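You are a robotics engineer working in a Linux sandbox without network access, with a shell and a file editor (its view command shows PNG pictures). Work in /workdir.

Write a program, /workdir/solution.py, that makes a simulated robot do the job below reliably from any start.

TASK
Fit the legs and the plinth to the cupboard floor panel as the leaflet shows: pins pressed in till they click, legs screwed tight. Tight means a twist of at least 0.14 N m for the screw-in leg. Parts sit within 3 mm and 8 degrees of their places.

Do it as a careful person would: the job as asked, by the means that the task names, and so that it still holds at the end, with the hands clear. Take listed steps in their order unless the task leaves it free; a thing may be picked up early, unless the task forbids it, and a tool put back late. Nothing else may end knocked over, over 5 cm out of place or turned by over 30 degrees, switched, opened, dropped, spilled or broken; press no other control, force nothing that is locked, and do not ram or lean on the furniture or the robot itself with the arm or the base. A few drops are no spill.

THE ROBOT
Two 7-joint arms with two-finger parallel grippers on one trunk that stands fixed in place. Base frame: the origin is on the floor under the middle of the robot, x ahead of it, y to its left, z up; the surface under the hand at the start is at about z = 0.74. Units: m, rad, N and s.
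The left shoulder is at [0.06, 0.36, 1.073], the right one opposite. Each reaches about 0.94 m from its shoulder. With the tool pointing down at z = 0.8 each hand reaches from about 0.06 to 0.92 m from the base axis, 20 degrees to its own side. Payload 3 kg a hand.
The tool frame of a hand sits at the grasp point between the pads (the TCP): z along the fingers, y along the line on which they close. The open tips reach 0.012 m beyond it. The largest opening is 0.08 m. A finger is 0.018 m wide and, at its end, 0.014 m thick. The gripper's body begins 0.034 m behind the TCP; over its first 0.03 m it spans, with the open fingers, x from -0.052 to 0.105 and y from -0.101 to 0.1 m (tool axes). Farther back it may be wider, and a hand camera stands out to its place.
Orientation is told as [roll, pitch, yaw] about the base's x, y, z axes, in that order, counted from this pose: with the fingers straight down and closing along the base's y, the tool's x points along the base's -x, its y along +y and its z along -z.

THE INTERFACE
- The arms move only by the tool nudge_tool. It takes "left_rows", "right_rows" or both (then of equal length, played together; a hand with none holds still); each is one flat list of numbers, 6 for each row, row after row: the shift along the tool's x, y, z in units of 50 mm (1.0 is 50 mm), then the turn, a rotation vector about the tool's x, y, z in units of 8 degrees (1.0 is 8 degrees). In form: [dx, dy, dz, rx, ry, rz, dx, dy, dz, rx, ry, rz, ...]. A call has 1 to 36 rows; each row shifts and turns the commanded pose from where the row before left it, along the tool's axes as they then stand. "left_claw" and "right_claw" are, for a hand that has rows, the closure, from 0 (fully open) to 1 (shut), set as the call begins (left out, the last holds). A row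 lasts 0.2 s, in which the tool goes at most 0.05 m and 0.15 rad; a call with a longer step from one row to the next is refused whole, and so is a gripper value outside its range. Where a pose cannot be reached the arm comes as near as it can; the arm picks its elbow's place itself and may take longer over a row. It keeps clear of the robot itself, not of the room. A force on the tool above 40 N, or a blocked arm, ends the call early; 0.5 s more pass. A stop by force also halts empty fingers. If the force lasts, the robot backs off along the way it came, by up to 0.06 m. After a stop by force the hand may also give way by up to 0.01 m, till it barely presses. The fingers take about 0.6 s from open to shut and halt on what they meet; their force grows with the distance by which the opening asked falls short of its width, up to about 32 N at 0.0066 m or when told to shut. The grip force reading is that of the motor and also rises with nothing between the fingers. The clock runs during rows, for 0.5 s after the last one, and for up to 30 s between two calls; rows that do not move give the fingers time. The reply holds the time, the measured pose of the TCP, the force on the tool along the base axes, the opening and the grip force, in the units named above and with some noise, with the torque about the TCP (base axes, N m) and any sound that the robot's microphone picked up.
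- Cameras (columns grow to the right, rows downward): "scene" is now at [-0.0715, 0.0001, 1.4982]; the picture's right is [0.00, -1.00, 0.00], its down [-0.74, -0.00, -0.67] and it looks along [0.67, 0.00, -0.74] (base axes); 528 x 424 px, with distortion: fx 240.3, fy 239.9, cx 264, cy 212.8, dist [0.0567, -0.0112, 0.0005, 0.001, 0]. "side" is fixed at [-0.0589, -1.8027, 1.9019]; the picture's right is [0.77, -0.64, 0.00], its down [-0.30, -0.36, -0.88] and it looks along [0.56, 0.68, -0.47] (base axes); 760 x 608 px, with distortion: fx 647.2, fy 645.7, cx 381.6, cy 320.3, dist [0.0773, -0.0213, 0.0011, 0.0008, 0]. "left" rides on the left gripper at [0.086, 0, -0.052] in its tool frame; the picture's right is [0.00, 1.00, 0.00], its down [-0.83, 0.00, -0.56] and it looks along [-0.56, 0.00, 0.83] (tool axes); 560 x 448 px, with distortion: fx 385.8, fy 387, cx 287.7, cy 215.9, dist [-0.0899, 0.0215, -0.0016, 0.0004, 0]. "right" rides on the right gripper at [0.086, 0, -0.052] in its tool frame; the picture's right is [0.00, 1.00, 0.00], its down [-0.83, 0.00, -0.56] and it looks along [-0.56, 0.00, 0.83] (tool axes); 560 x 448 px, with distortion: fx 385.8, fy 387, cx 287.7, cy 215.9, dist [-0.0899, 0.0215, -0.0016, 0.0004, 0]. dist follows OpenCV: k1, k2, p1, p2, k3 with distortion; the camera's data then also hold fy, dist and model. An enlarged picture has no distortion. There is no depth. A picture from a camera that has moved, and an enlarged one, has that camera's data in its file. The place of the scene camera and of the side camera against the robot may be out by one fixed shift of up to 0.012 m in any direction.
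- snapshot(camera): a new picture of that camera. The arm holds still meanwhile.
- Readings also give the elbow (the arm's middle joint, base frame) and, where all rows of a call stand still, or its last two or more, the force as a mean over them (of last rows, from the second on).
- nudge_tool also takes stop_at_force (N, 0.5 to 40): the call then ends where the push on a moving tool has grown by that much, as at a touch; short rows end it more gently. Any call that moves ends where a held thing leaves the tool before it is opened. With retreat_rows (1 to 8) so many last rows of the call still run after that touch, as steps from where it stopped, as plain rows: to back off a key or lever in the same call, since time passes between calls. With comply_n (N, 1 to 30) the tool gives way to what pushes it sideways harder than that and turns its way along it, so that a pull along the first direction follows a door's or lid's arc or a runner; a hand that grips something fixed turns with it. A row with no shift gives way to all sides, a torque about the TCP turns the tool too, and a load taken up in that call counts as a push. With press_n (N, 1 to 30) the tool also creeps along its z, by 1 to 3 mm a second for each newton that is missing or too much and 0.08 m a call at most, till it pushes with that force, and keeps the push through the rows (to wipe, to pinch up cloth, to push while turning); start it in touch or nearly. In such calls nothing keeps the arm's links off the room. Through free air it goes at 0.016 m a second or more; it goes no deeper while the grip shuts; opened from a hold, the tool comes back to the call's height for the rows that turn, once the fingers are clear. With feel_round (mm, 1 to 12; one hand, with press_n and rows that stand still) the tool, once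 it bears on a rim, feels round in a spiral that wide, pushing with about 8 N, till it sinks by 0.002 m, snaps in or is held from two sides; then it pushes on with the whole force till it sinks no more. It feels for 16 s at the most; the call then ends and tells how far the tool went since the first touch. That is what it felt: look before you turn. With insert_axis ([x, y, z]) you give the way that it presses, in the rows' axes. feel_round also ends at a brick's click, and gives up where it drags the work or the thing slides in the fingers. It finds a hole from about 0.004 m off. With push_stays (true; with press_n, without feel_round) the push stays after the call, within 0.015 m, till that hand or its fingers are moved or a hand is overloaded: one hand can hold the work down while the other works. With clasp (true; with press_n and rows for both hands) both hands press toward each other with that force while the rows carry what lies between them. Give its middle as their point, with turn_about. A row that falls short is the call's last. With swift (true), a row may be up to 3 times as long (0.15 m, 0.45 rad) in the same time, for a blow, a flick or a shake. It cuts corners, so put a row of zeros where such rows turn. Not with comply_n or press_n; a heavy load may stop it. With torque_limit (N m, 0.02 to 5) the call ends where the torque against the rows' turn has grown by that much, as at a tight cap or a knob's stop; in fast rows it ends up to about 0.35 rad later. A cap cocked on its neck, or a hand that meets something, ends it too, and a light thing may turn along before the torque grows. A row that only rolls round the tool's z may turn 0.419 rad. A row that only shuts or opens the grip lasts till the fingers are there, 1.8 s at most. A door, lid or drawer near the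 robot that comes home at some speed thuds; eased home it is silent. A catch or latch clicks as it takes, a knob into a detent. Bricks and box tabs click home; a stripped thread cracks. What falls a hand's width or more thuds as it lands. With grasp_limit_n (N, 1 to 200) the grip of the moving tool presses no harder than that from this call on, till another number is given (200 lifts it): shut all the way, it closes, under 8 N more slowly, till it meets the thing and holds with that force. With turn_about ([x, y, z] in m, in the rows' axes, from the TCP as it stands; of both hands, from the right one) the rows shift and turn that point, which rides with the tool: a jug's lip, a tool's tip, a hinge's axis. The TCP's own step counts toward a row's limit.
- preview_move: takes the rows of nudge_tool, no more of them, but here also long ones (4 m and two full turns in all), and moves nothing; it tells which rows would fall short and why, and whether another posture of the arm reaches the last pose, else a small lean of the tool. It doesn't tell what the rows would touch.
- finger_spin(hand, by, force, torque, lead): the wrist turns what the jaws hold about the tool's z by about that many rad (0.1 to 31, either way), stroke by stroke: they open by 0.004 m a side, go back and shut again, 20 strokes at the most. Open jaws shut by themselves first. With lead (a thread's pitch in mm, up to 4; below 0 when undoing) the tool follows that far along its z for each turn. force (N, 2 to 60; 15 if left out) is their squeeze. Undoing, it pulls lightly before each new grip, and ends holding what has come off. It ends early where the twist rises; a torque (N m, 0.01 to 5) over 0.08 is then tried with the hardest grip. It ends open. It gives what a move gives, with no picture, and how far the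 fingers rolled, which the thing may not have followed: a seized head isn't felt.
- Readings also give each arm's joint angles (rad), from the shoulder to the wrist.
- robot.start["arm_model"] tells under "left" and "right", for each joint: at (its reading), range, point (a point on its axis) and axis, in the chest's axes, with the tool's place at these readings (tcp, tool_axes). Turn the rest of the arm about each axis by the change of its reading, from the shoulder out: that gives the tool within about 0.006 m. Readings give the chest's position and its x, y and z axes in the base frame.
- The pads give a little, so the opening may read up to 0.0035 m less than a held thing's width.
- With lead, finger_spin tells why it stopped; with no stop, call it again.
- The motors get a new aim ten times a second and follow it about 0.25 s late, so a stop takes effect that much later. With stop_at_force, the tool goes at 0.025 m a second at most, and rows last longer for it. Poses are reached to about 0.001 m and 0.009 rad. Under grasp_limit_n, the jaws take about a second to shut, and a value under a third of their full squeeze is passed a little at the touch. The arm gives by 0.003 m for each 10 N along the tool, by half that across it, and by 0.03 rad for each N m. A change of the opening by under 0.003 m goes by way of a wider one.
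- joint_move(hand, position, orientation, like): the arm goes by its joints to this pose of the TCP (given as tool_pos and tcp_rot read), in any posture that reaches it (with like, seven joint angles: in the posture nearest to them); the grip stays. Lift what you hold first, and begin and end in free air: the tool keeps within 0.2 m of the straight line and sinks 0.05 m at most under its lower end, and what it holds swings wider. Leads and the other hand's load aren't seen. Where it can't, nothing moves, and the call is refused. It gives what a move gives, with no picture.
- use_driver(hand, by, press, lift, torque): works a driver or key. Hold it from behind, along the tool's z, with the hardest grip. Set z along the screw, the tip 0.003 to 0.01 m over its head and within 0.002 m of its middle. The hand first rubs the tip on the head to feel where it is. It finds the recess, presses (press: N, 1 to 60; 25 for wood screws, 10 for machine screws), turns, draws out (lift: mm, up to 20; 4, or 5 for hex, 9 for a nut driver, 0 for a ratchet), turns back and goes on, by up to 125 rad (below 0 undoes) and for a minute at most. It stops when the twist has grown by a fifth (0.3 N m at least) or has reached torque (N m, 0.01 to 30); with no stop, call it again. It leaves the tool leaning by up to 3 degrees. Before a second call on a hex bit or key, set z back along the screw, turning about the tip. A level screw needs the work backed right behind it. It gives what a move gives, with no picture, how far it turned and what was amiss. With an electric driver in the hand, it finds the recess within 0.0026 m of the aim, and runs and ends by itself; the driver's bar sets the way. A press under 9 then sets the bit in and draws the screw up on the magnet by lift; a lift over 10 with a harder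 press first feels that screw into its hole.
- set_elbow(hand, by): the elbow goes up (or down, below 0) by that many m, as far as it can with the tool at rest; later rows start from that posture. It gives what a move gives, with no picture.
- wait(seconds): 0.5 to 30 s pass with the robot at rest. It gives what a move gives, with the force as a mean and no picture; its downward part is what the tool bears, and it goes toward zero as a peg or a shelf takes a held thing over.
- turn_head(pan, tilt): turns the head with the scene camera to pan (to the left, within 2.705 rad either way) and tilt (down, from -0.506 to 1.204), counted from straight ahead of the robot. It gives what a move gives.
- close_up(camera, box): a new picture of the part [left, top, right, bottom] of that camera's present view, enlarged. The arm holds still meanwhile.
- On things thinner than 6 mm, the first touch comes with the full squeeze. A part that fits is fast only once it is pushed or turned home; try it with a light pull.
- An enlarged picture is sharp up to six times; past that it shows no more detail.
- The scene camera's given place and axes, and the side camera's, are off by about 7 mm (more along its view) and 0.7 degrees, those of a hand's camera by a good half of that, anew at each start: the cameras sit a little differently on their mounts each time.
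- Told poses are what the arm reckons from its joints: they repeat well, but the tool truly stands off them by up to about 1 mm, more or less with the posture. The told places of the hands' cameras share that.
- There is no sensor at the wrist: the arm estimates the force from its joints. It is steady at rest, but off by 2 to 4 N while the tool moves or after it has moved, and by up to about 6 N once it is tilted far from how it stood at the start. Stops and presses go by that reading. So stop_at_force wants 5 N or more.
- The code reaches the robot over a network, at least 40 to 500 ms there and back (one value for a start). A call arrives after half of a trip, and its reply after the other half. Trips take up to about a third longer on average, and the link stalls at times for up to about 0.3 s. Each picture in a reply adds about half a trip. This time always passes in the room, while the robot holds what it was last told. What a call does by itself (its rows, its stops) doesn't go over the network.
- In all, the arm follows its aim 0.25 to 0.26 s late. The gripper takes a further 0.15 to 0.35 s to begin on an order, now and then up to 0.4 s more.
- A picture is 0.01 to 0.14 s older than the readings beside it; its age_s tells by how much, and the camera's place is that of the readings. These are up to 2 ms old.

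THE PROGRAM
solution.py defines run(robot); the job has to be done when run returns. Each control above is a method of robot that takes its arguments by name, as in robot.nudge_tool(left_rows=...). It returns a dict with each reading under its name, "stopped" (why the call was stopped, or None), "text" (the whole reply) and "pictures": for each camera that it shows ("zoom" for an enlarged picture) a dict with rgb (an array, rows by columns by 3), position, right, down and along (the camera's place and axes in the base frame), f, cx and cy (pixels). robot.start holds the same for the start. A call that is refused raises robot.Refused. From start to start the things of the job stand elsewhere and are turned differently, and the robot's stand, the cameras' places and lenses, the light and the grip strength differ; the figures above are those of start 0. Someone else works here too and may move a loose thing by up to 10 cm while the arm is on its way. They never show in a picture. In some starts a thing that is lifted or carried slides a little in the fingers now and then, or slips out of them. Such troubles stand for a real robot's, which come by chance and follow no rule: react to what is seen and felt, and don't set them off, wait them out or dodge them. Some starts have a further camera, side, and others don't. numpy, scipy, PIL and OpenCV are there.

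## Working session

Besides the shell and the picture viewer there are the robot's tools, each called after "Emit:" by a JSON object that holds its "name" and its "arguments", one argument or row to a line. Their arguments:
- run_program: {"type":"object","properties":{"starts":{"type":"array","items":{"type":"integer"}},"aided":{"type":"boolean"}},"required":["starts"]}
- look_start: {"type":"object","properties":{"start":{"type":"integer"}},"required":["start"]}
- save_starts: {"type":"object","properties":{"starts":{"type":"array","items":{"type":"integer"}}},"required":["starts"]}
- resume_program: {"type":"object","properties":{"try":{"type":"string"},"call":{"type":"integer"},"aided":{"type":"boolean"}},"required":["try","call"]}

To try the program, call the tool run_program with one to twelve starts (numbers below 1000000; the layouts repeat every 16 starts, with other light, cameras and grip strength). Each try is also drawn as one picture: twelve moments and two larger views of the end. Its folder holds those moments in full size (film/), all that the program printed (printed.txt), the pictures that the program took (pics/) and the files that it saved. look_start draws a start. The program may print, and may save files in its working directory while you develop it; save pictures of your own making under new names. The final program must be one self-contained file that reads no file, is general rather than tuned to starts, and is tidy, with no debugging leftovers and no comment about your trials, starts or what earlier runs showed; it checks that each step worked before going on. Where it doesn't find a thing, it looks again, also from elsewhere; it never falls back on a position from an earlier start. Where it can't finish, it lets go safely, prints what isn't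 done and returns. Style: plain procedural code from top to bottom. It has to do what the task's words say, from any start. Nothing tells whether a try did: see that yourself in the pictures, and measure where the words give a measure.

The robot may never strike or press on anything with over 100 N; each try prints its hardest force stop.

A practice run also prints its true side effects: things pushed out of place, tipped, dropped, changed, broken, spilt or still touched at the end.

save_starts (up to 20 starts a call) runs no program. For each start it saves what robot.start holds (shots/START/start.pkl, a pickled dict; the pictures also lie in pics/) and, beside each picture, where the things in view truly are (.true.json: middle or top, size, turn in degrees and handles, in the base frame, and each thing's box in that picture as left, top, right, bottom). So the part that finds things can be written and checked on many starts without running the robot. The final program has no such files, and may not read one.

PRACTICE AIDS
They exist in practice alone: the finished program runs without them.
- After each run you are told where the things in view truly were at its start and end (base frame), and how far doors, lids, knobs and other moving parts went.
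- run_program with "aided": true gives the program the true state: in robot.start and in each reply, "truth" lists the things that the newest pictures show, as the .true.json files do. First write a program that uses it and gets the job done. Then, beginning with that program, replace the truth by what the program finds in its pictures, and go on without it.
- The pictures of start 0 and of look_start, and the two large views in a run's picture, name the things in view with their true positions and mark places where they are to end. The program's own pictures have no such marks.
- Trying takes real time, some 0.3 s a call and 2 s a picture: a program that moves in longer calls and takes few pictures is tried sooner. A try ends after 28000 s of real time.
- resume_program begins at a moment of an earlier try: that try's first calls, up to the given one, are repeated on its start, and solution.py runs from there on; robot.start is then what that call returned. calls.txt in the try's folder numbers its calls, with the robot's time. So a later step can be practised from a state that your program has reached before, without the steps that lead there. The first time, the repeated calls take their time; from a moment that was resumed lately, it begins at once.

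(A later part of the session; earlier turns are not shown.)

Emit:
{"name": "run_program", "arguments": {
  "starts": [15]
}}

```text
start 15: the program ran to its end; ended at 6 s after 9 calls; force stops 0; side effects: none; picture: runs/002_start15/film.png
truly, at the start (base frame, m): leg socket middle [0.475, 0.286, 0.767], turned -86.0 degrees; leg socket middle [0.464, 0.16, 0.768], turned -51.0 degrees; leg socket middle [0.668, 0.307, 0.762], turned -20.0 degrees; leg socket middle [0.582, 0.199, 0.767], turned -84.0 degrees; grey ring clip middle [0.776, 0.267, 0.747], turned -179.0 degrees; grey ring clip middle [0.683, 0.197, 0.747], turned 45.0 degrees; short oak plinth middle [0.747, -0.02, 0.789], turned -90.0 degrees; orange locking pin middle [0.711, -0.112, 0.747], turned 101.0 degrees; orange locking pin middle [0.74, -0.301, 0.754], turned -53.0 degrees; orange locking pin middle [0.51, -0.179, 0.754], turned 83.0 degrees; orange locking pin middle [0.419, -0.175, 0.754], turned -61.0 degrees; screw-in leg middle [0.613, -0.192, 0.784], turned 63.0 degrees; screw-in leg middle [0.438, -0.052, 0.784], turned 33.0 degrees; screw-in leg middle [0.471, -0.377, 0.784], turned 2.0 degrees; screw-in leg middle [0.55, -0.325, 0.789], turned -90.0 degrees; repair wax middle [0.46, -0.45, 0.751], turned -82.0 degrees
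truly, at the end (base frame, m): leg socket middle [0.475, 0.286, 0.767], turned -86.0 degrees; leg socket middle [0.464, 0.16, 0.768], turned -51.0 degrees; leg socket middle [0.668, 0.307, 0.762], turned -20.0 degrees; leg socket middle [0.582, 0.199, 0.767], turned -84.0 degrees; grey ring clip middle [0.776, 0.267, 0.747], turned -179.0 degrees; grey ring clip middle [0.683, 0.197, 0.747], turned 45.0 degrees; short oak plinth middle [0.747, -0.02, 0.789], turned -90.0 degrees; orange locking pin middle [0.711, -0.112, 0.747], turned 101.0 degrees; orange locking pin middle [0.74, -0.301, 0.754], turned -53.0 degrees; orange locking pin middle [0.51, -0.179, 0.754], turned 83.0 degrees; orange locking pin middle [0.419, -0.175, 0.754], turned -61.0 degrees; screw-in leg middle [0.613, -0.192, 0.784], turned 63.0 degrees; screw-in leg middle [0.438, -0.052, 0.784], turned 33.0 degrees; screw-in leg middle [0.471, -0.377, 0.784], turned 2.0 degrees; screw-in leg middle [0.55, -0.325, 0.789], turned -90.0 degrees; repair wax middle [0.46, -0.45, 0.751], turned -82.0 degrees
rot: [0.0, 0.0, 0.0]
left_wrist_force: [-0.4, -1.1, 0.0]
left_wrist_torque: [0.2, -0.08, -0.09]
left_opening: 0.0801
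left_finger_force: 0.1
left_joint angles: [0.038, 0.026, 0.068, 2.047, -0.002, 1.07, 0.108]
left_elbow: [0.1499, 0.3511, 1.387]
right_tool_pos: [0.4498, -0.4001, 1.0502]
right_tcp_rot: [0.004, -0.002, 0.0]
right_wrist_force: [-1.5, 1.3, 0.0]
right_wrist_torque: [-0.23, -0.01, 0.03]
right_opening: 0.0801
right_finger_force: 0.1
right_joint angles: [0.044, -0.459, -0.141, 2.59, -0.07, 1.005, -0.047]
right_elbow: [-0.006, -0.3741, 1.392]
right joints allow a turn about the tool's z of: [2.967, -4.363]
chest position: [0.0, 0.0, 1.0729]
chest axes: [[1.0, -0.0001, 0.0], [0.0001, 1.0, -0.0001], [0.0, 0.0001, 1.0]]
head pan, tilt: [-0.042, 0.846]
['stopped', 'text', 'time', 'left_tool_pos', 'left_tcp_rot', 'left_wrist_force', 'left_wrist_torque', 'left_opening', 'left_finger_force', 'left_joint angles', 'left_elbow', 'right_tool_pos', 'right_tcp_rot', 'right_wrist_force', 'right_wrist_torque', 'right_opening', 'right_finger_force', 'right_joint angles', 'right_elbow', "right joints allow a turn about the tool's z of", 'chest position', 'chest axes', 'head pan, tilt', 'pictures'] []
time: 4.2
left_tool_pos: [0.7197, 0.0594, 0.9998]
left_tcp_rot: [-0.002, -0.646, 0.001]
left_wrist_force: [-1.1, -1.3, 0.7]
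left_wrist_torque: [0.24, -0.09, 0.07]
left_opening: 0.0801
left_finger_force: 0.0
left_joint angles: [0.459, 0.419, -0.045, 1.864, -0.747, 0.344, 1.07]
left_elbow: [0.2449, 0.2731, 1.328]
right_tool_pos: [0.45, -0.4004, 1.0502]
right_tcp_rot: [0.0, 0.0, -0.002]
right_wrist_force: [-0.9, 0.5, -0.2]
right_wrist_torque: [-0.21, -0.08, 0.16]
right_opening: 0.0801
right_finger_force: 0.1
right_joint angles: [0.042, -0.459, -0.138, 2.59, -0.072, 1.007, -0.042]
right_elbow: [-0.0062, -0.3738, 1.3929]
left joints allow a turn about the tool's z of: [4.887, -2.269]
chest position: [0.0001, -0.0003, 1.0729]
chest axes: [[1.0, -0.0002, -0.0001], [0.0002, 1.0, 0.0001], [0.0001, -0.0001, 1.0]]
head pan, tilt: [-0.042, 0.846]
['stopped', 'text', 'time', 'left_tool_pos', 'left_tcp_rot', 'left_wrist_force', 'left_wrist_torque', 'left_opening', 'left_finger_force', 'left_joint angles', 'left_elbow', 'right_tool_pos', 'right_tcp_rot', 'right_wrist_force', 'right_wrist_torque', 'right_opening', 'right_finger_force', 'right_joint angles', 'right_elbow', "left joints allow a turn about the tool's z of", 'chest position', 'chest axes', 'head pan, tilt', 'pictures'] []
```

```bash
cd /workdir; ls -R runs/002_start15; head -c 1500 runs/002_start15/printed.txt; grep -a "position" runs/002_start15/printed.txt | head -3; cat runs/002_start15/calls.txt | cut -c1-200
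```

```text
runs/002_start15:
calls.txt
film
film.png
pics
printed.txt
solution.py

runs/002_start15/film:
00_0s.png
01_0s.png
02_0s.png
03_5s.png
04_5s.png
05_5s.png
06_5s.png
07_5s.png
08_5s.png
09_6s.png
10_6s.png
11_6s.png

runs/002_start15/pics:
000_left.json
000_left.png
000_right.json
000_right.png
000_scene.json
000_scene.png
000_side.json
000_side.png
001_zoom.json
001_zoom.png
004_left.json
004_left.png
005_zoom.json
005_zoom.png
006_zoom.json
006_zoom.png
007_zoom.json
007_zoom.png
009_zoom.json
009_zoom.png
010_zoom.json
010_zoom.png
5.08 times; it has an f, cx and cy of its own
{'position': array([-0.0723, -0.0038,  1.4971]), 'right': array([-0.0424, -0.9991,  0.    ]), 'down': array([-0.7479,  0.0317, -0.6631]), 'along': array([ 0.6625, -0.0281, -0.7485]), 'f': 1163.8, 'cx': 384.9, 'cy': 590.9, 'age_s': 0.052} (425, 528, 3)
time: 2.0
left_tool_pos: [0.6118, 0.3009, 1.0677]
left_tcp_rot: [0.0, 0.0, 0.0]
left_wrist_force: [-0.4, -1.1, 0.0]
left_wrist_torque: [0.2, -0.08, -0.09]
left_opening: 0.0801
left_finger_force: 0.1
left_joint angles: [0.038, 0.026, 0.068, 2.047, -0.002, 1.07, 0.108]
left_elbow: [0.1499, 0.3511, 1.387]
right_tool_pos: [0.4498, -0.4001, 1.0502]
right_tcp_rot: [0.004, -0.002, 0.0]
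right_wrist_force: [-1.5, 1.3, 0.0]
right_wrist_torque: [-0.23, -0.01, 0.03]
right_opening: 0.0801
right_finger_force: 0.1
right_joint angles: [0.044, -0.459, -0.141, 2.59, -0.07, 1.005, -0.047]
right_elbow: [-0.006, -0.3741, 1.392]
right joints allow a turn about the tool's z of: [2.967, -4.363]
chest position: [0.0, 0.0, 1.0729]
chest axes: [[1.0, -0.0001, 0.0], [0.0001, 1.0, -0.0001], [0.0, 0.0001, 1.0]]
head pan, tilt: [-0.042, 0.846]
['stopped', 'text', 'time', 'left_tool_pos', 'left_tcp_rot', 'left_wrist_force', 'left_wrist_torque', 'left_opening', 'left_finger_force', 'left_joint angles', 'left_elbow', 'right_tool_pos', 'right_tcp_rot', 'right_wrist_force', 'right_wrist_torque', 'right_opening', 'right_finger_force', 'right_joint angles', 'right_elbow', "right joints allow a turn about the tool's z of"{'position': array([-0.0723, -0.0038,  1.4971]), 'right': array([-0.0424, -0.9991,  0.    ]), 'down': array([-0.7479,  0.0317, -0.6631]), 'along': array([ 0.6625, -0.0281, -0.7485]), 'f': 1163.8, 'cx': 384.9, 'cy': 590.9, 'age_s': 0.052} (425, 528, 3)
chest position: [0.0, 0.0, 1.0729]
['stopped', 'text', 'time', 'left_tool_pos', 'left_tcp_rot', 'left_wrist_force', 'left_wrist_torque', 'left_opening', 'left_finger_force', 'left_joint angles', 'left_elbow', 'right_tool_pos', 'right_tcp_rot', 'right_wrist_force', 'right_wrist_torque', 'right_opening', 'right_finger_force', 'right_joint angles', 'right_elbow', "right joints allow a turn about the tool's z of", 'chest position', 'chest axes', 'head pan, tilt', 'pictures'] []
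1 0.1 s close_up
2 2.0 s nudge_tool
3 4.2 s nudge_tool
4 4.4 s snapshot
5 4.7 s close_up
6 4.9 s close_up
7 5.1 s close_up
8 5.4 s close_up
9 5.6 s close_up
```

View /workdir/runs/002_start15/film.png

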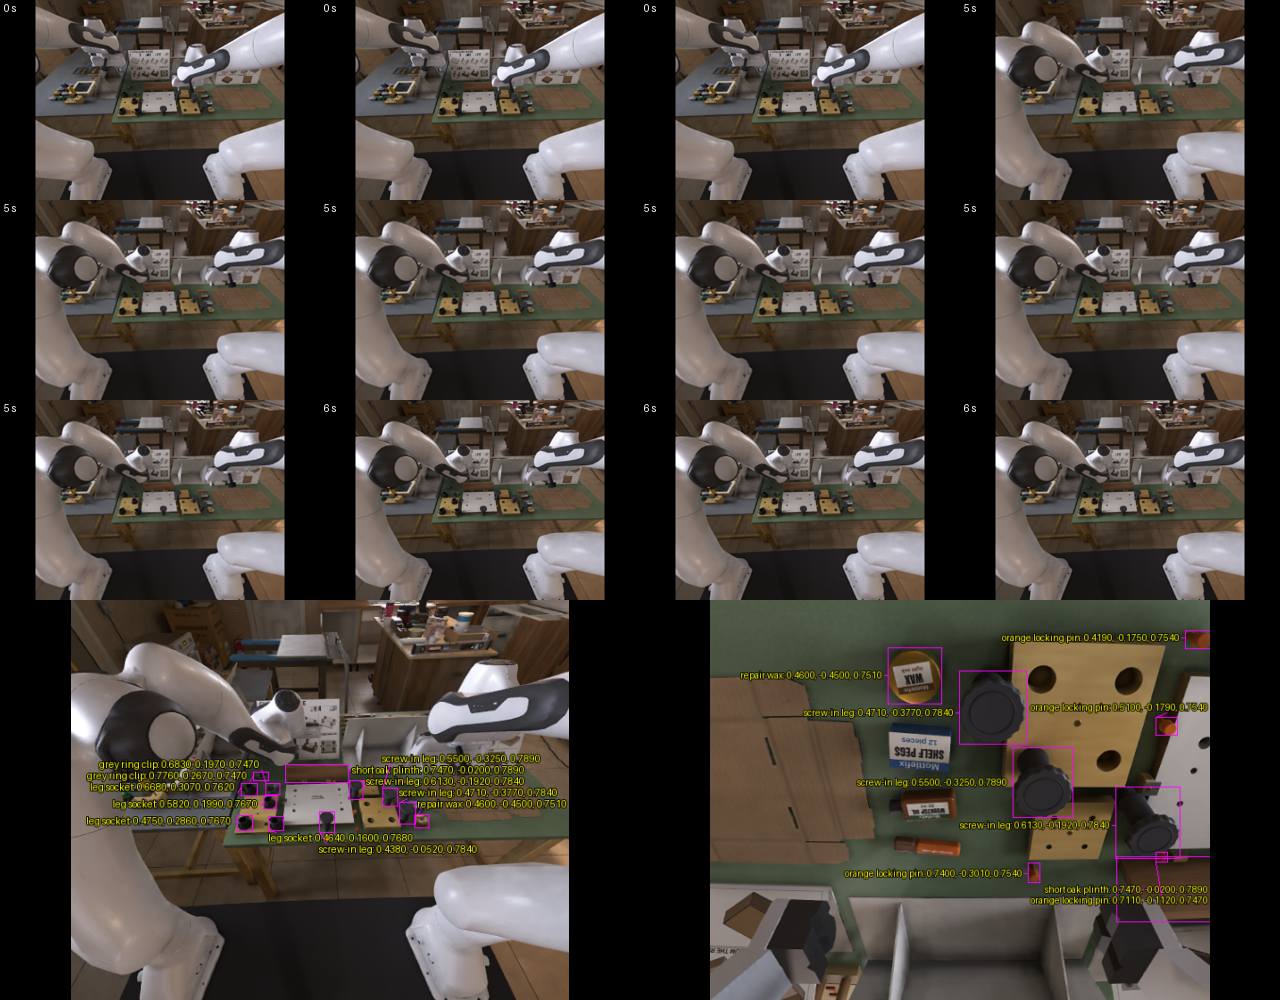

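```bash
cd /workdir; python3 -c "
import cv2, numpy as np
d='runs/002_start15/pics/'
import glob
ims=[cv2.imread(f) for f in sorted(glob.glob(d+'*zoom.png'))]
print([i.shape for i in ims])
a=ims[0]; rest=[cv2.rotate(i,cv2.ROTATE_180) for i in ims[1:]]
def pad(i):
    o=np.zeros((448,560,3),np.uint8); o[:i.shape[0],:i.shape[1]]=i; return o
L=[pad(a),pad(rest[4]),pad(rest[3]),pad(rest[0]),pad(rest[2]),pad(rest[1])]
cv2.imwrite('v/a.png',np.vstack([np.hstack(L[:3]),np.hstack(L[3:])]))
"
```

```text
[(425, 528, 3), (445, 560, 3), (445, 560, 3), (445, 560, 3), (445, 560, 3), (445, 560, 3)]
```

View /workdir/v/a.png

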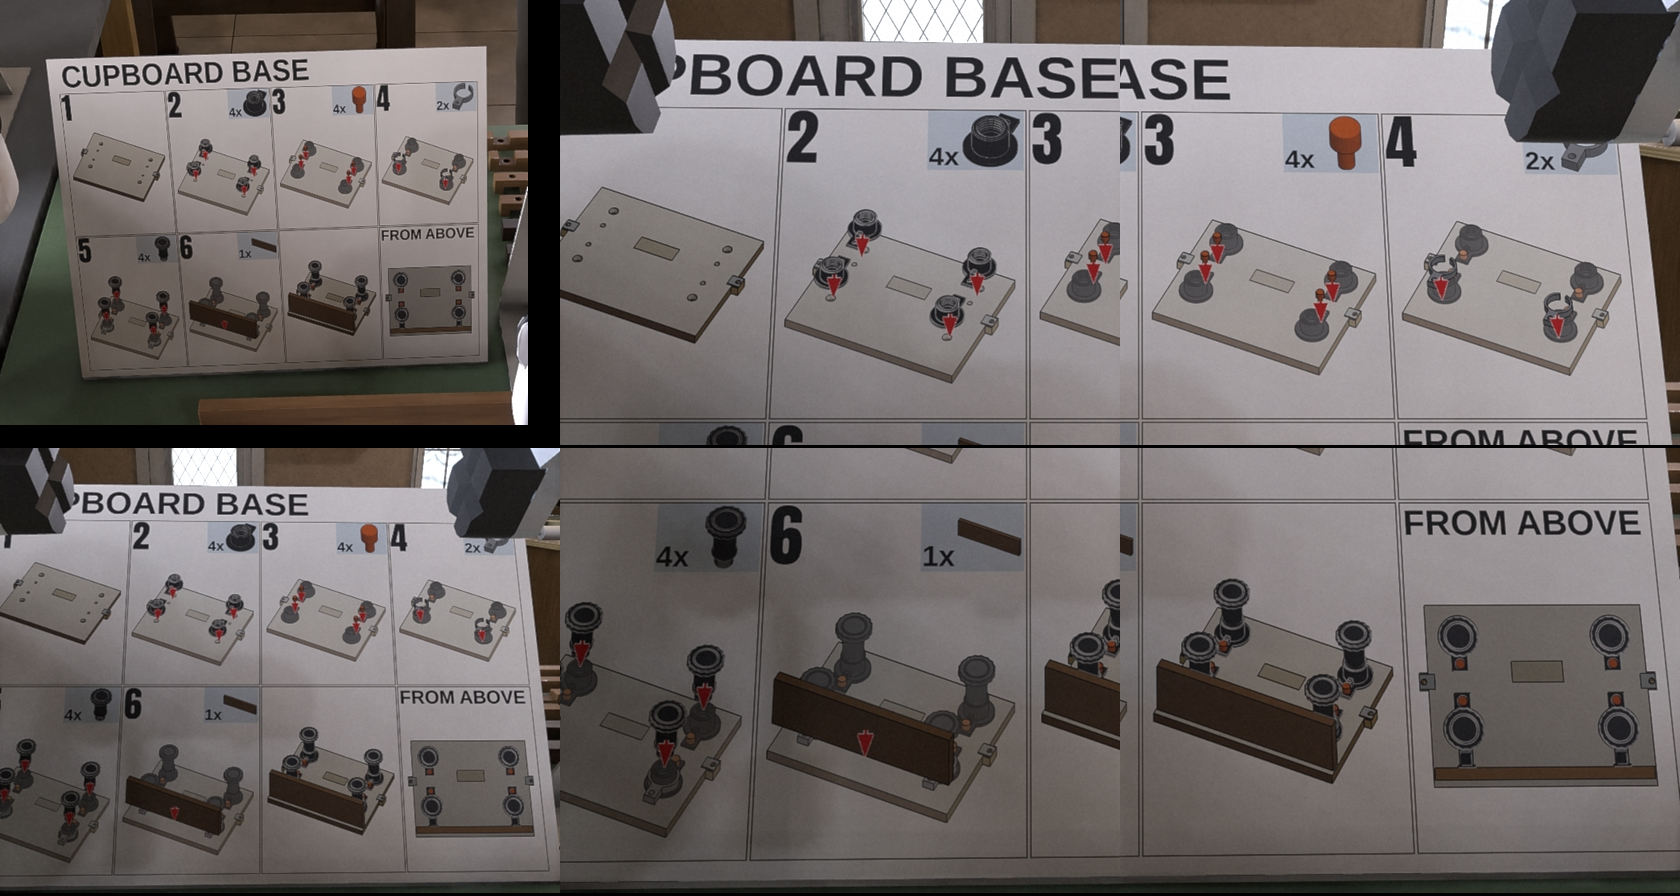

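```bash
cd /workdir; mkdir -p dev; cat > dev/base0.py <<'E'
import numpy as np, cv2, pickle
from scipy.spatial.transform import Rotation as Rot
R0=np.diag([-1.,1,-1])
def rpy(r,p,y): return Rot.from_euler('xyz',[r,p,y]).as_matrix()@R0
CAM=np.array([0.086,0,-0.052]); ALONG=np.array([-0.563,0,0.8264])
P={};R={};G={}
def init(robot):
    st=robot.start;G['r']=robot;G['n']=0;G['log']=[]
    for h in('left','right'):
        P[h]=np.array(st[h+'_tool_pos']);R[h]=rpy(*st[h+'_tcp_rot'])
def go(h,p,Rt,v=0.04,**kw):
    p=np.array(p,float)
    rv=Rot.from_matrix(R[h].T@Rt).as_rotvec()
    n=int(max(np.linalg.norm(p-P[h])/v,np.linalg.norm(rv)/0.12))+1
    rows=[];Rc=R[h]
    for i in range(n):
        rows+=list(Rc.T@(p-P[h])/n/0.05)+list(np.degrees(rv/n)/8)
        Rc=Rc@Rot.from_rotvec(rv/n).as_matrix()
    for k in range(0,n,36):
        r=G['r'].nudge_tool(**{h+'_rows':[float(x) for x in rows[k*6:k*6+216]]},**kw)
    P[h]=p;R[h]=Rt
    e=np.array(r[h+'_tool_pos'])-p
    print(h,np.round(p,4),'err',np.round(e*1000,1),r[h+'_tcp_rot'],r['stopped'],r[h+'_wrist_force'],r[h+'_joint angles'])
    return r
def lookpose(t,d,pitch,yaw):
    Rt=rpy(0,pitch,yaw)
    c=np.array(t)-d*(Rt@ALONG)
    return c-Rt@CAM,Rt
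def zoom(h,t,size,tag=''):
    c=P[h]+R[h]@CAM
    q=R[h].T@(np.array(t)-c)
    z=q@ALONG;x=q[1];y=q@np.array([-0.8264,0,-0.563])
    u=287.7+385.8*x/z;v=215.9+387*y/z;w=385.8*size/z/2
    r=G['r'].close_up(camera=h,box=[float(u-w),float(v-w*.8),float(u+w),float(v+w*.8)])
    G['log'].append((tag,r));return r
def snap(h,tag=''):
    r=G['r'].snapshot(camera=h);G['log'].append((tag,r));return r
def save(): pickle.dump(G['log'],open('log.pkl','wb'))
E
cat dev/base0.py > solution.py; cat >> solution.py <<'E'
def run(robot):
    init(robot)
    go('right',[0.45,-0.4,1.05],rpy(0,0,0))
    go('left',[0.72,0.06,1.0],rpy(0,-0.65,0))
    for b in ([335,205,435,285],[340,265,440,345],[225,205,325,285],[125,265,225,345],[115,330,215,410],[405,95,525,190],[285,85,410,185],[160,85,280,185],[50,75,190,187],[435,255,560,355],[330,170,430,250]):
        r=robot.close_up(camera='left',box=b)
    go('left',[0.6,0.2,1.05],rpy(0,0,0))
    # panel from above
    go('left',*lookpose([0.6,-0.02,0.76],0.36,0.5,0)); snap('left','panel')
    zoom('left',[0.6,-0.02,0.76],0.36,'panel')
    go('left',*lookpose([0.668,0.307,0.762],0.22,0.0,0)); zoom('left',[0.668,0.307,0.762],0.11,'sock')
    zoom('left',[0.776,0.267,0.747],0.11,'clip')
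    go('left',*lookpose([0.668,0.307,0.762],0.25,0.55,0)); zoom('left',[0.668,0.307,0.762],0.11,'sock')
    zoom('left',[0.776,0.267,0.747],0.11,'clip');zoom('left',[0.683,0.197,0.747],0.11,'clip')
    go('left',*lookpose([0.668,0.307,0.762],0.35,-0.55,0)); zoom('left',[0.668,0.307,0.762],0.11,'sock')
    zoom('left',[0.776,0.267,0.747],0.11,'clip');zoom('left',[0.747,0.08,0.77],0.15,'plinth')
    go('left',[0.45,0.4,1.05],rpy(0,0,0))
    go('right',*lookpose([0.613,-0.192,0.784],0.30,-0.1,0)); zoom('right',[0.613,-0.192,0.784],0.13,'leg')
    zoom('right',[0.74,-0.301,0.754],0.09,'pin');zoom('right',[0.711,-0.112,0.747],0.1,'pin')
    go('right',*lookpose([0.613,-0.192,0.84],0.35,-0.55,0)); zoom('right',[0.613,-0.192,0.784],0.13,'leg')
    zoom('right',[0.74,-0.301,0.754],0.09,'pin');zoom('right',[0.747,-0.02,0.77],0.35,'plinth')
    save()
E
```

```text
(no output)
```

Emit:
{"name": "run_program", "arguments": {
  "starts": [15]
}}

```text
start 15: the program ran to its end; ended at 31 s after 37 calls; force stops 0; side effects: none; picture: runs/003_start15/film.png
truly, at the start (base frame, m): leg socket middle [0.475, 0.286, 0.767], turned -86.0 degrees; leg socket middle [0.464, 0.16, 0.768], turned -51.0 degrees; leg socket middle [0.668, 0.307, 0.762], turned -20.0 degrees; leg socket middle [0.582, 0.199, 0.767], turned -84.0 degrees; grey ring clip middle [0.776, 0.267, 0.747], turned -179.0 degrees; grey ring clip middle [0.683, 0.197, 0.747], turned 45.0 degrees; short oak plinth middle [0.747, -0.02, 0.789], turned -90.0 degrees; orange locking pin middle [0.711, -0.112, 0.747], turned 101.0 degrees; orange locking pin middle [0.74, -0.301, 0.754], turned -53.0 degrees; orange locking pin middle [0.51, -0.179, 0.754], turned 83.0 degrees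; orange locking pin middle [0.419, -0.175, 0.754], turned -61.0 degrees; screw-in leg middle [0.613, -0.192, 0.784], turned 63.0 degrees; screw-in leg middle [0.438, -0.052, 0.784], turned 33.0 degrees; screw-in leg middle [0.471, -0.377, 0.784], turned 2.0 degrees; screw-in leg middle [0.55, -0.325, 0.789], turned -90.0 degrees; repair wax middle [0.46, -0.45, 0.751], turned -82.0 degrees
truly, at the end (base frame, m): leg socket middle [0.475, 0.286, 0.767], turned -86.0 degrees; leg socket middle [0.464, 0.16, 0.768], turned -51.0 degrees; leg socket middle [0.668, 0.307, 0.762], turned -20.0 degrees; leg socket middle [0.582, 0.199, 0.767], turned -84.0 degrees; grey ring clip middle [0.776, 0.267, 0.747], turned -179.0 degrees; grey ring clip middle [0.683, 0.197, 0.747], turned 45.0 degrees; short oak plinth middle [0.747, -0.02, 0.789], turned -90.0 degrees; orange locking pin middle [0.711, -0.112, 0.747], turned 101.0 degrees; orange locking pin middle [0.74, -0.301, 0.754], turned -53.0 degrees; orange locking pin middle [0.51, -0.179, 0.754], turned 83.0 degrees; orange locking pin middle [0.419, -0.175, 0.754], turned -61.0 degrees; screw-in leg middle [0.613, -0.192, 0.784], turned 63.0 degrees; screw-in leg middle [0.438, -0.052, 0.784], turned 33.0 degrees; screw-in leg middle [0.471, -0.377, 0.784], turned 2.0 degrees; screw-in leg middle [0.55, -0.325, 0.789], turned -90.0 degrees; repair wax middle [0.46, -0.45, 0.751], turned -82.0 degrees
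right [ 0.45 -0.4   1.05] err [-0.3 -0.7  0.3] [0.004, -0.002, 0.0] None [-1.7, 0.4, -0.7] [0.044, -0.461, -0.141, 2.592, -0.07, 1.007, -0.047]
left [0.72 0.06 1.  ] err [-0.2  0.   0. ] [0.002, -0.646, 0.0] None [0.9, -1.1, 0.8] [0.457, 0.419, -0.045, 1.864, -0.749, 0.346, 1.07]
left [0.6  0.2  1.05] err [-0.3 -0.3 -0.2] [-0.002, -0.007, -0.004] None [0.4, -2.6, -0.9] [0.124, 0.063, 0.168, 2.051, -0.012, 1.023, 0.295]
left [ 0.6153 -0.02    1.0314] err [-0.6  0.8  0.2] [-0.002, 0.499, 0.002] None [0.3, -3.5, 0.2] [0.365, 0.808, 0.279, 0.958, 0.079, 1.812, 0.607]
left [0.6301 0.307  0.8918] err [ 0.3 -1.6  0.3] [0.001, -0.002, 0.003] None [1.5, -1.2, 0.9] [0.01, 0.326, 0.087, 2.136, -0.049, 0.679, 0.133]
left [0.7021 0.307  0.9224] err [-0.   0.   0.3] [0.002, 0.548, 0.004] None [-0.9, -2.9, 0.1] [0.017, 0.846, 0.084, 1.133, -0.016, 1.712, 0.096]
left [0.4493 0.307  0.9062] err [-0.3  0.6  0.6] [0.002, -0.55, -0.001] None [-0.1, -2.1, 1.7] [2.14, 0.717, -1.613, 2.813, 1.925, 0.401, -1.168]
left [0.45 0.4  1.05] err [ 0.5 -1.1 -0.2] [0.002, 0.003, 0.004] None [-1.0, -0.1, 0.9] [1.965, 0.817, -2.175, 2.539, 0.684, 1.236, -0.654]
right [ 0.511  -0.192   0.9707] err [-0.2  1.   0.7] [-0.007, -0.1, -0.004] None [-1.4, 0.3, 0.4] [0.215, -0.091, 0.154, 2.484, -0.045, 0.658, 0.407]
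right [ 0.3943 -0.192   0.9842] err [0.4 0.5 0.1] [-0.003, -0.555, 0.0] None [0.7, 1.0, 1.6] [0.183, -0.578, 0.314, 3.032, -0.468, 0.19, 0.932]
```

```bash
cd /workdir; cat > dev/mont.py <<'E'
import cv2, numpy as np, sys, glob
def mont(files,out,cols=3,rot=True,gain=1.0,scale=1.0):
    L=[]
    for f in files:
        i=cv2.imread(f) if isinstance(f,str) else f
        if rot: i=cv2.rotate(i,cv2.ROTATE_180)
        i=(255*(i/255.)**(1/gain)).astype(np.uint8)
        o=np.zeros((448,560,3),np.uint8); h,w=i.shape[:2]
        if h>448 or w>560:
            k=min(448/h,560/w); i=cv2.resize(i,None,fx=k,fy=k,interpolation=cv2.INTER_AREA); h,w=i.shape[:2]
        o[:h,:w]=i[:448,:560]
        if isinstance(f,str): cv2.putText(o,f.split('/')[-1][:-4],(5,18),0,0.55,(0,255,255),1)
        L.append(o)
    while len(L)%cols: L.append(np.zeros_like(L[0]))
    m=np.vstack([np.hstack(L[k:k+cols]) for k in range(0,len(L),cols)])
    if scale!=1: m=cv2.resize(m,None,fx=scale,fy=scale,interpolation=cv2.INTER_AREA)
    cv2.imwrite(out,m)
if __name__=='__main__':
    d,a,b=sys.argv[1],int(sys.argv[2]),int(sys.argv[3])
    fs=[f for f in sorted(glob.glob(d+'/pics/*.png')) if not f.split('/')[-1].startswith('000')]
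    print(len(fs))
    mont(fs[a:b],sys.argv[4],gain=1.4)
E
ls runs/003_start15; python3 dev/mont.py runs/003_start15 0 9 v/a.png; python3 dev/mont.py runs/003_start15 11 20 v/b.png; python3 dev/mont.py runs/003_start15 20 29 v/c.png
```

```text
calls.txt
film
film.png
log.pkl
pics
printed.txt
solution.py
27
27
27
```

View /workdir/v/a.png

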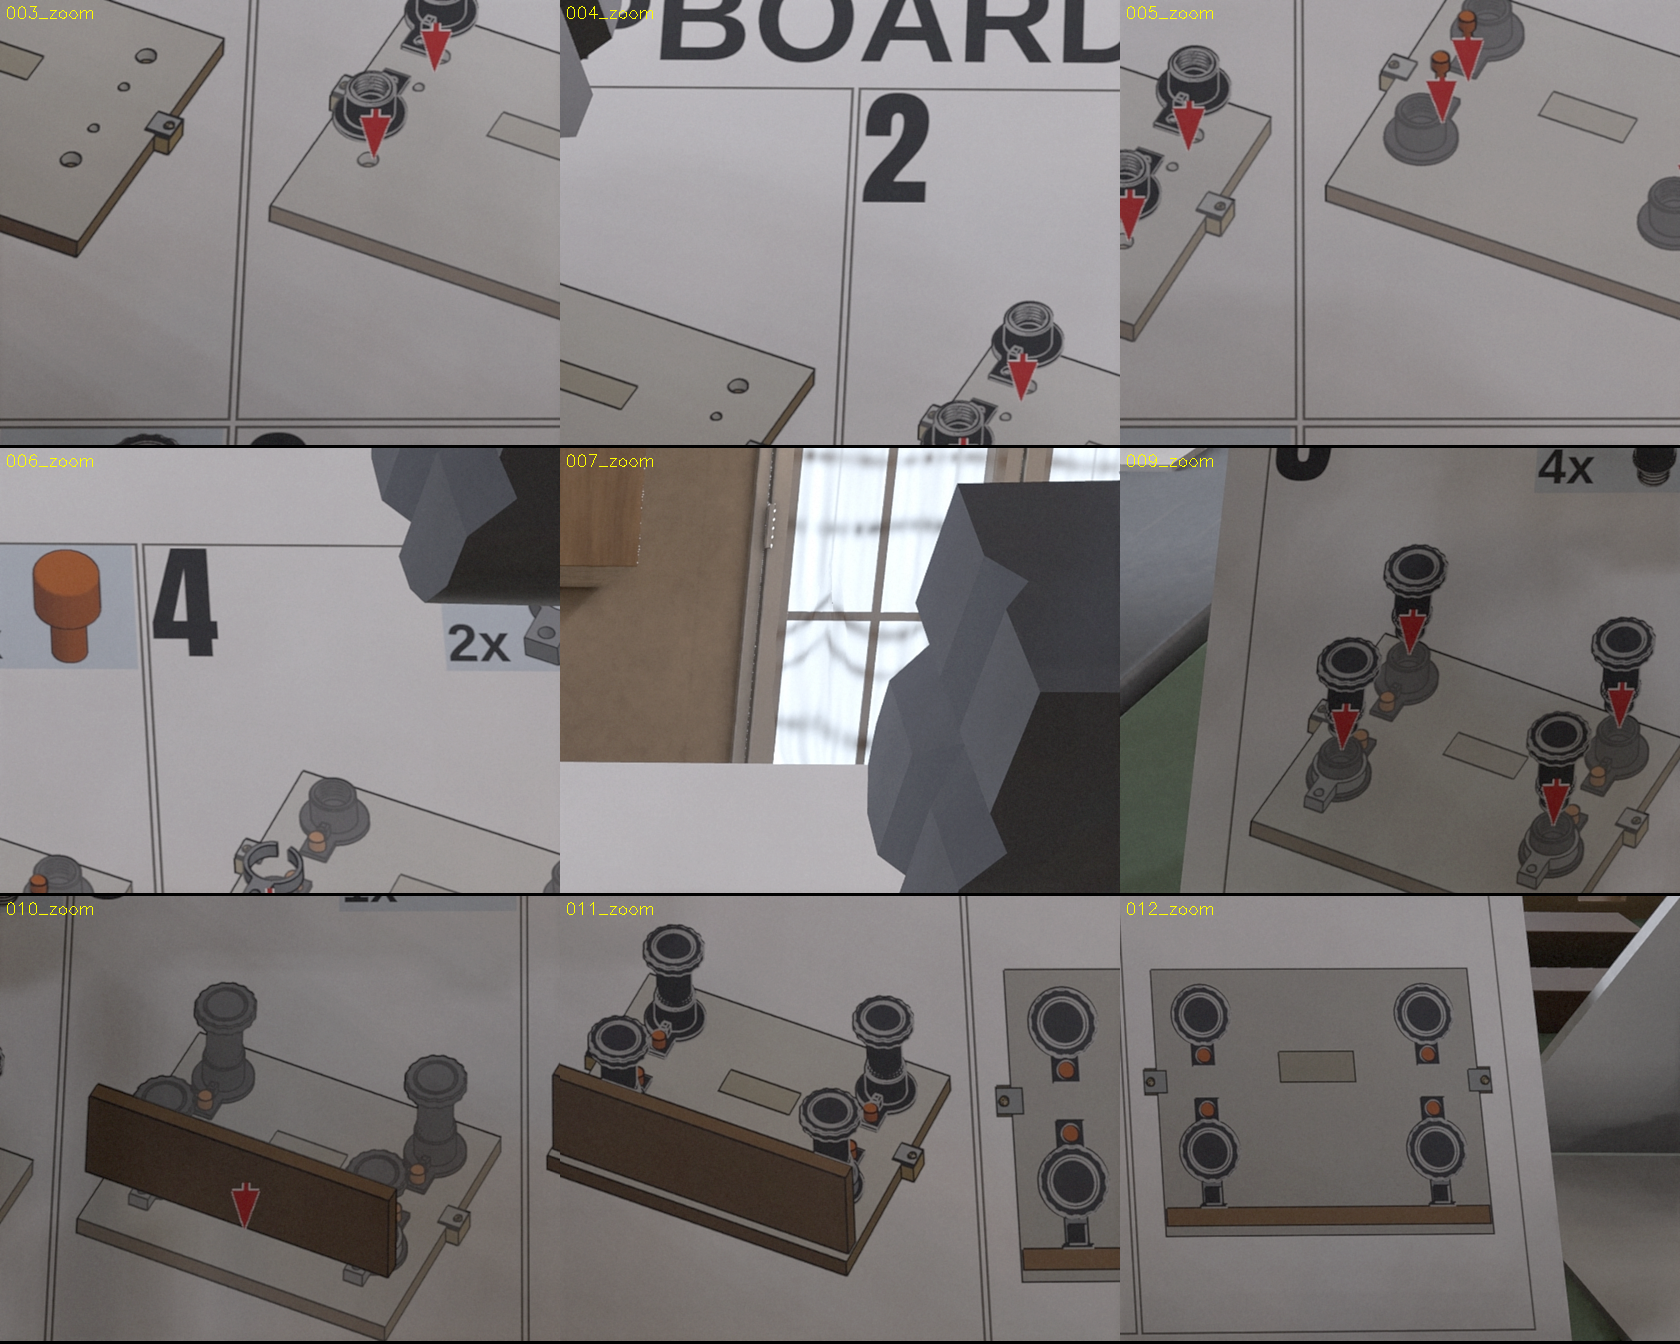

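View /workdir/v/b.png

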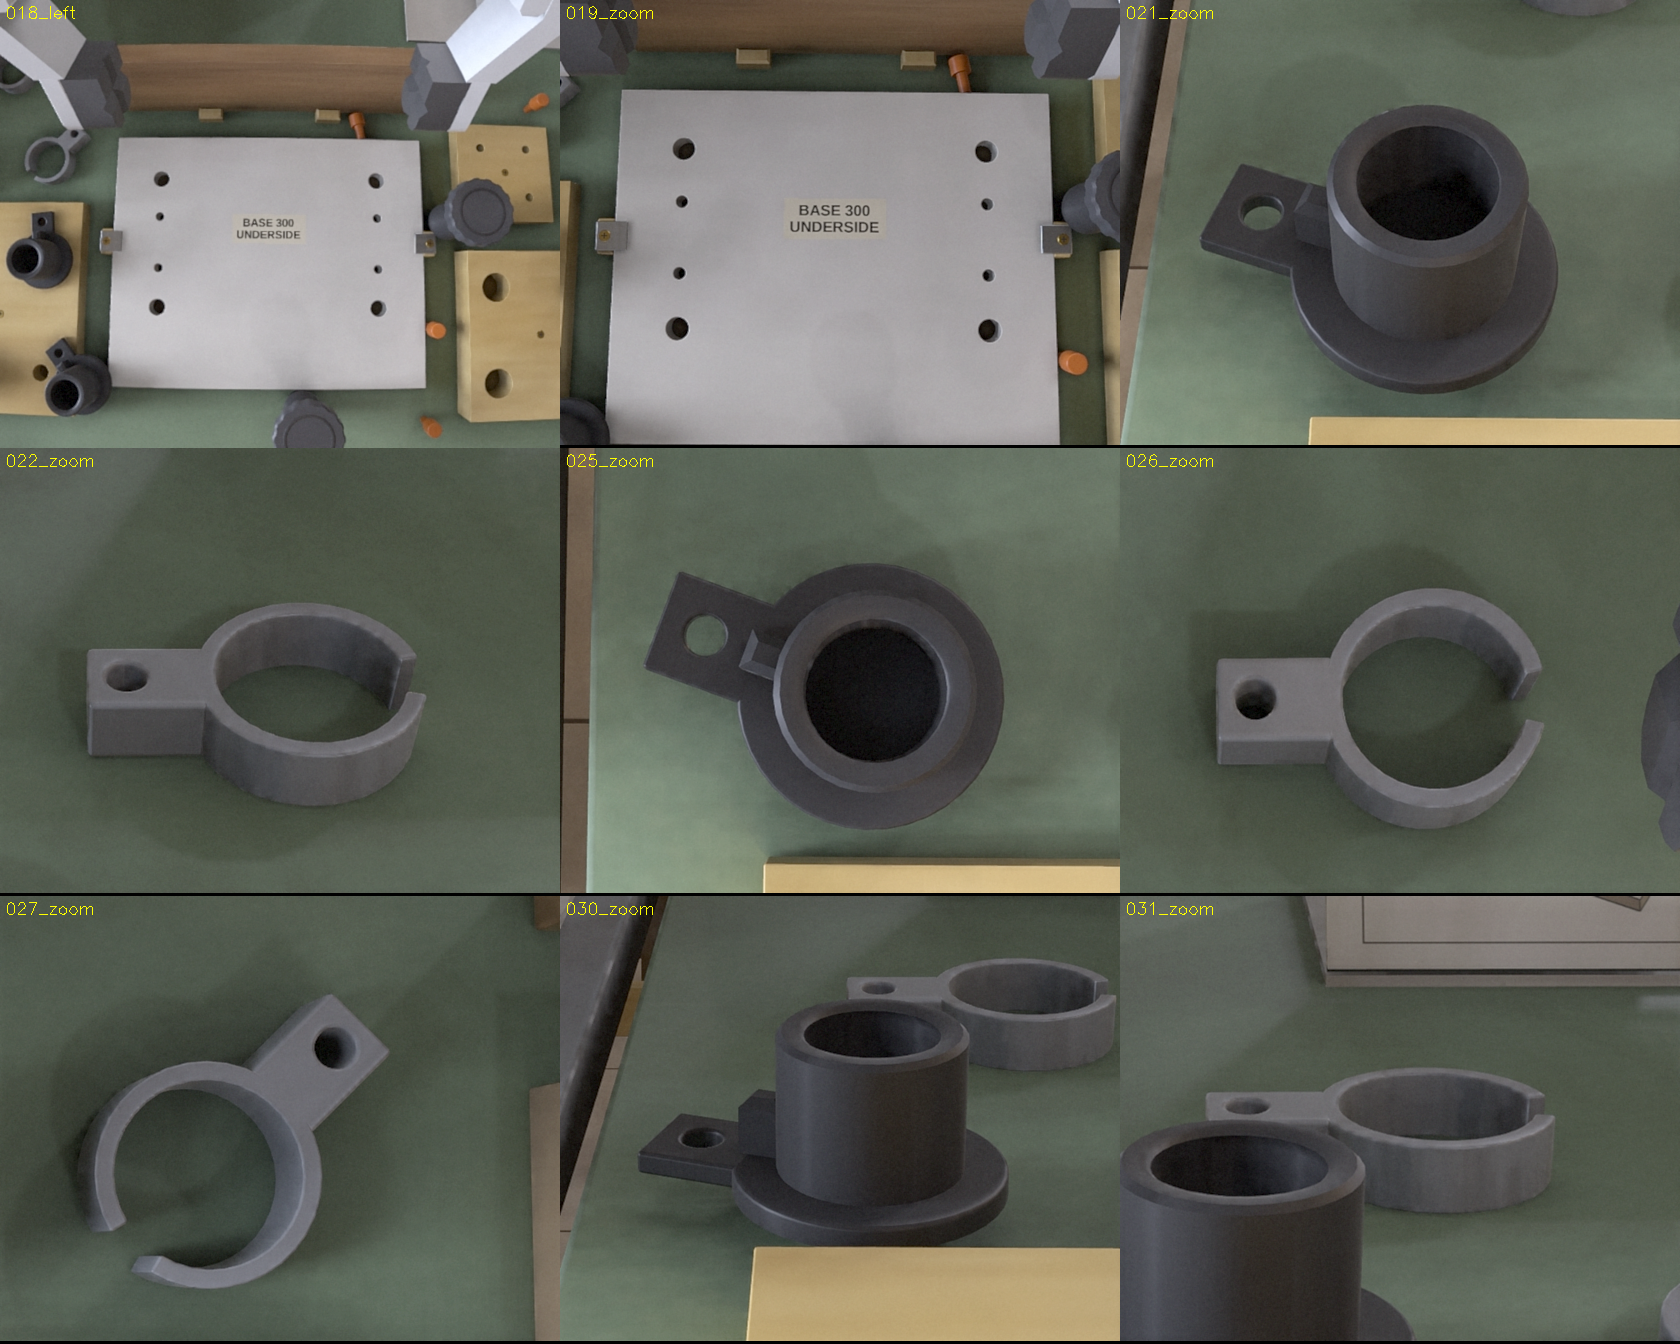

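View /workdir/v/c.png

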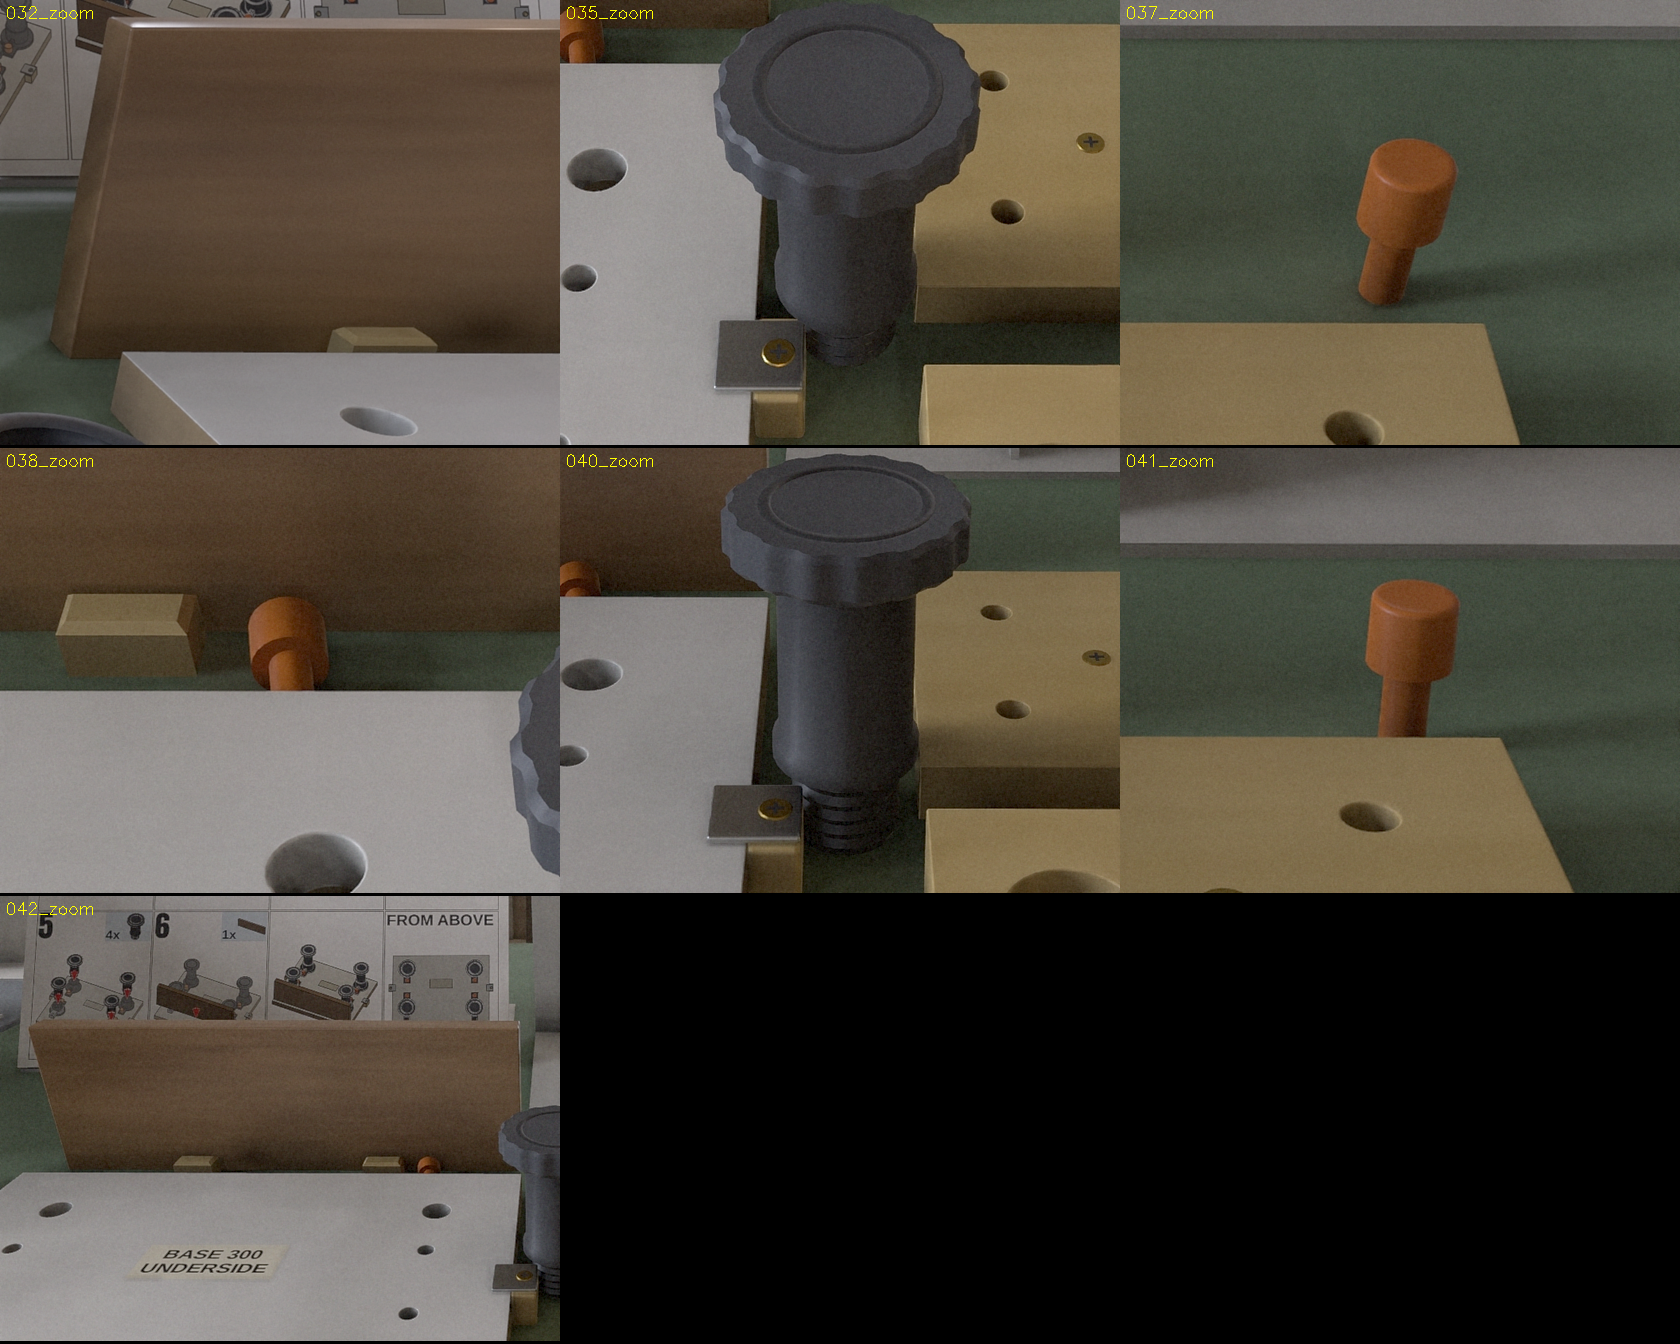

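```bash
cd /workdir; cat dev/base0.py > solution.py; cat >> solution.py <<'E'
import time
def run(robot):
    t0=time.time()
    init(robot)
    T=robot.start['truth']
    T=T['things'] if isinstance(T,dict) else T
    print(T[0])
    pl=[t for t in T if 'plinth' in t['name']][0]
    c=np.array([0.6,-0.02,0.758])
    for h,o,s in (('left','right',1),('right','left',-1)):
        go(o,[0.45,-0.45*s,1.05],rpy(0,0,0))
        for d,p,y in ((0.40,0.5,0),(0.36,0.0,0),(0.38,0.2,-s*1.3),(0.38,0.2,s*1.3),(0.45,0.3,s*2.4)):
            go(h,*lookpose(c,d,p,y)); zoom(h,c,0.36,'panel')
        if h=='left':
            go(h,*lookpose([0.76,0.08,0.76],0.32,0.3,2.6)); zoom(h,[0.76,0.08,0.76],0.14,'plinthback');snap(h,'plinthback')
            go(h,*lookpose([0.76,0.08,0.76],0.30,0.0,1.57)); zoom(h,[0.76,0.08,0.76],0.14,'plinthback')
        go(h,[0.5,0.2*s,1.05],rpy(0,0,0))
    go('right',[0.45,-0.1,1.0],rpy(0,0,0))
    go('left',[0.45,0.25,1.0],rpy(0,-0.9,-1.57)); snap('left','hand')
    go('right',[0.45,-0.1,1.0],rpy(0,0,1.57)); snap('left','hand')
    go('right',[0.45,-0.1,1.0],rpy(0,0,-1.57)); snap('left','hand')
    go('right',[0.45,-0.1,1.0],rpy(0,0,0))
    go('left',[0.45,0.25,1.1],rpy(0,0,0))
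    for h,s in(('left',1),('right',-1)):
        go(h,[0.6,0.4*s,1.2],rpy(0,0.3,0)); snap(h,'env')
        go(h,[0.7,0.2*s,1.2],rpy(0,0.3,0)); snap(h,'env')
        go(h,[0.5,0.4*s,1.2],rpy(0,0.3,0))
    save()
    print('real',time.time()-t0)
E
```

```text
(no output)
```

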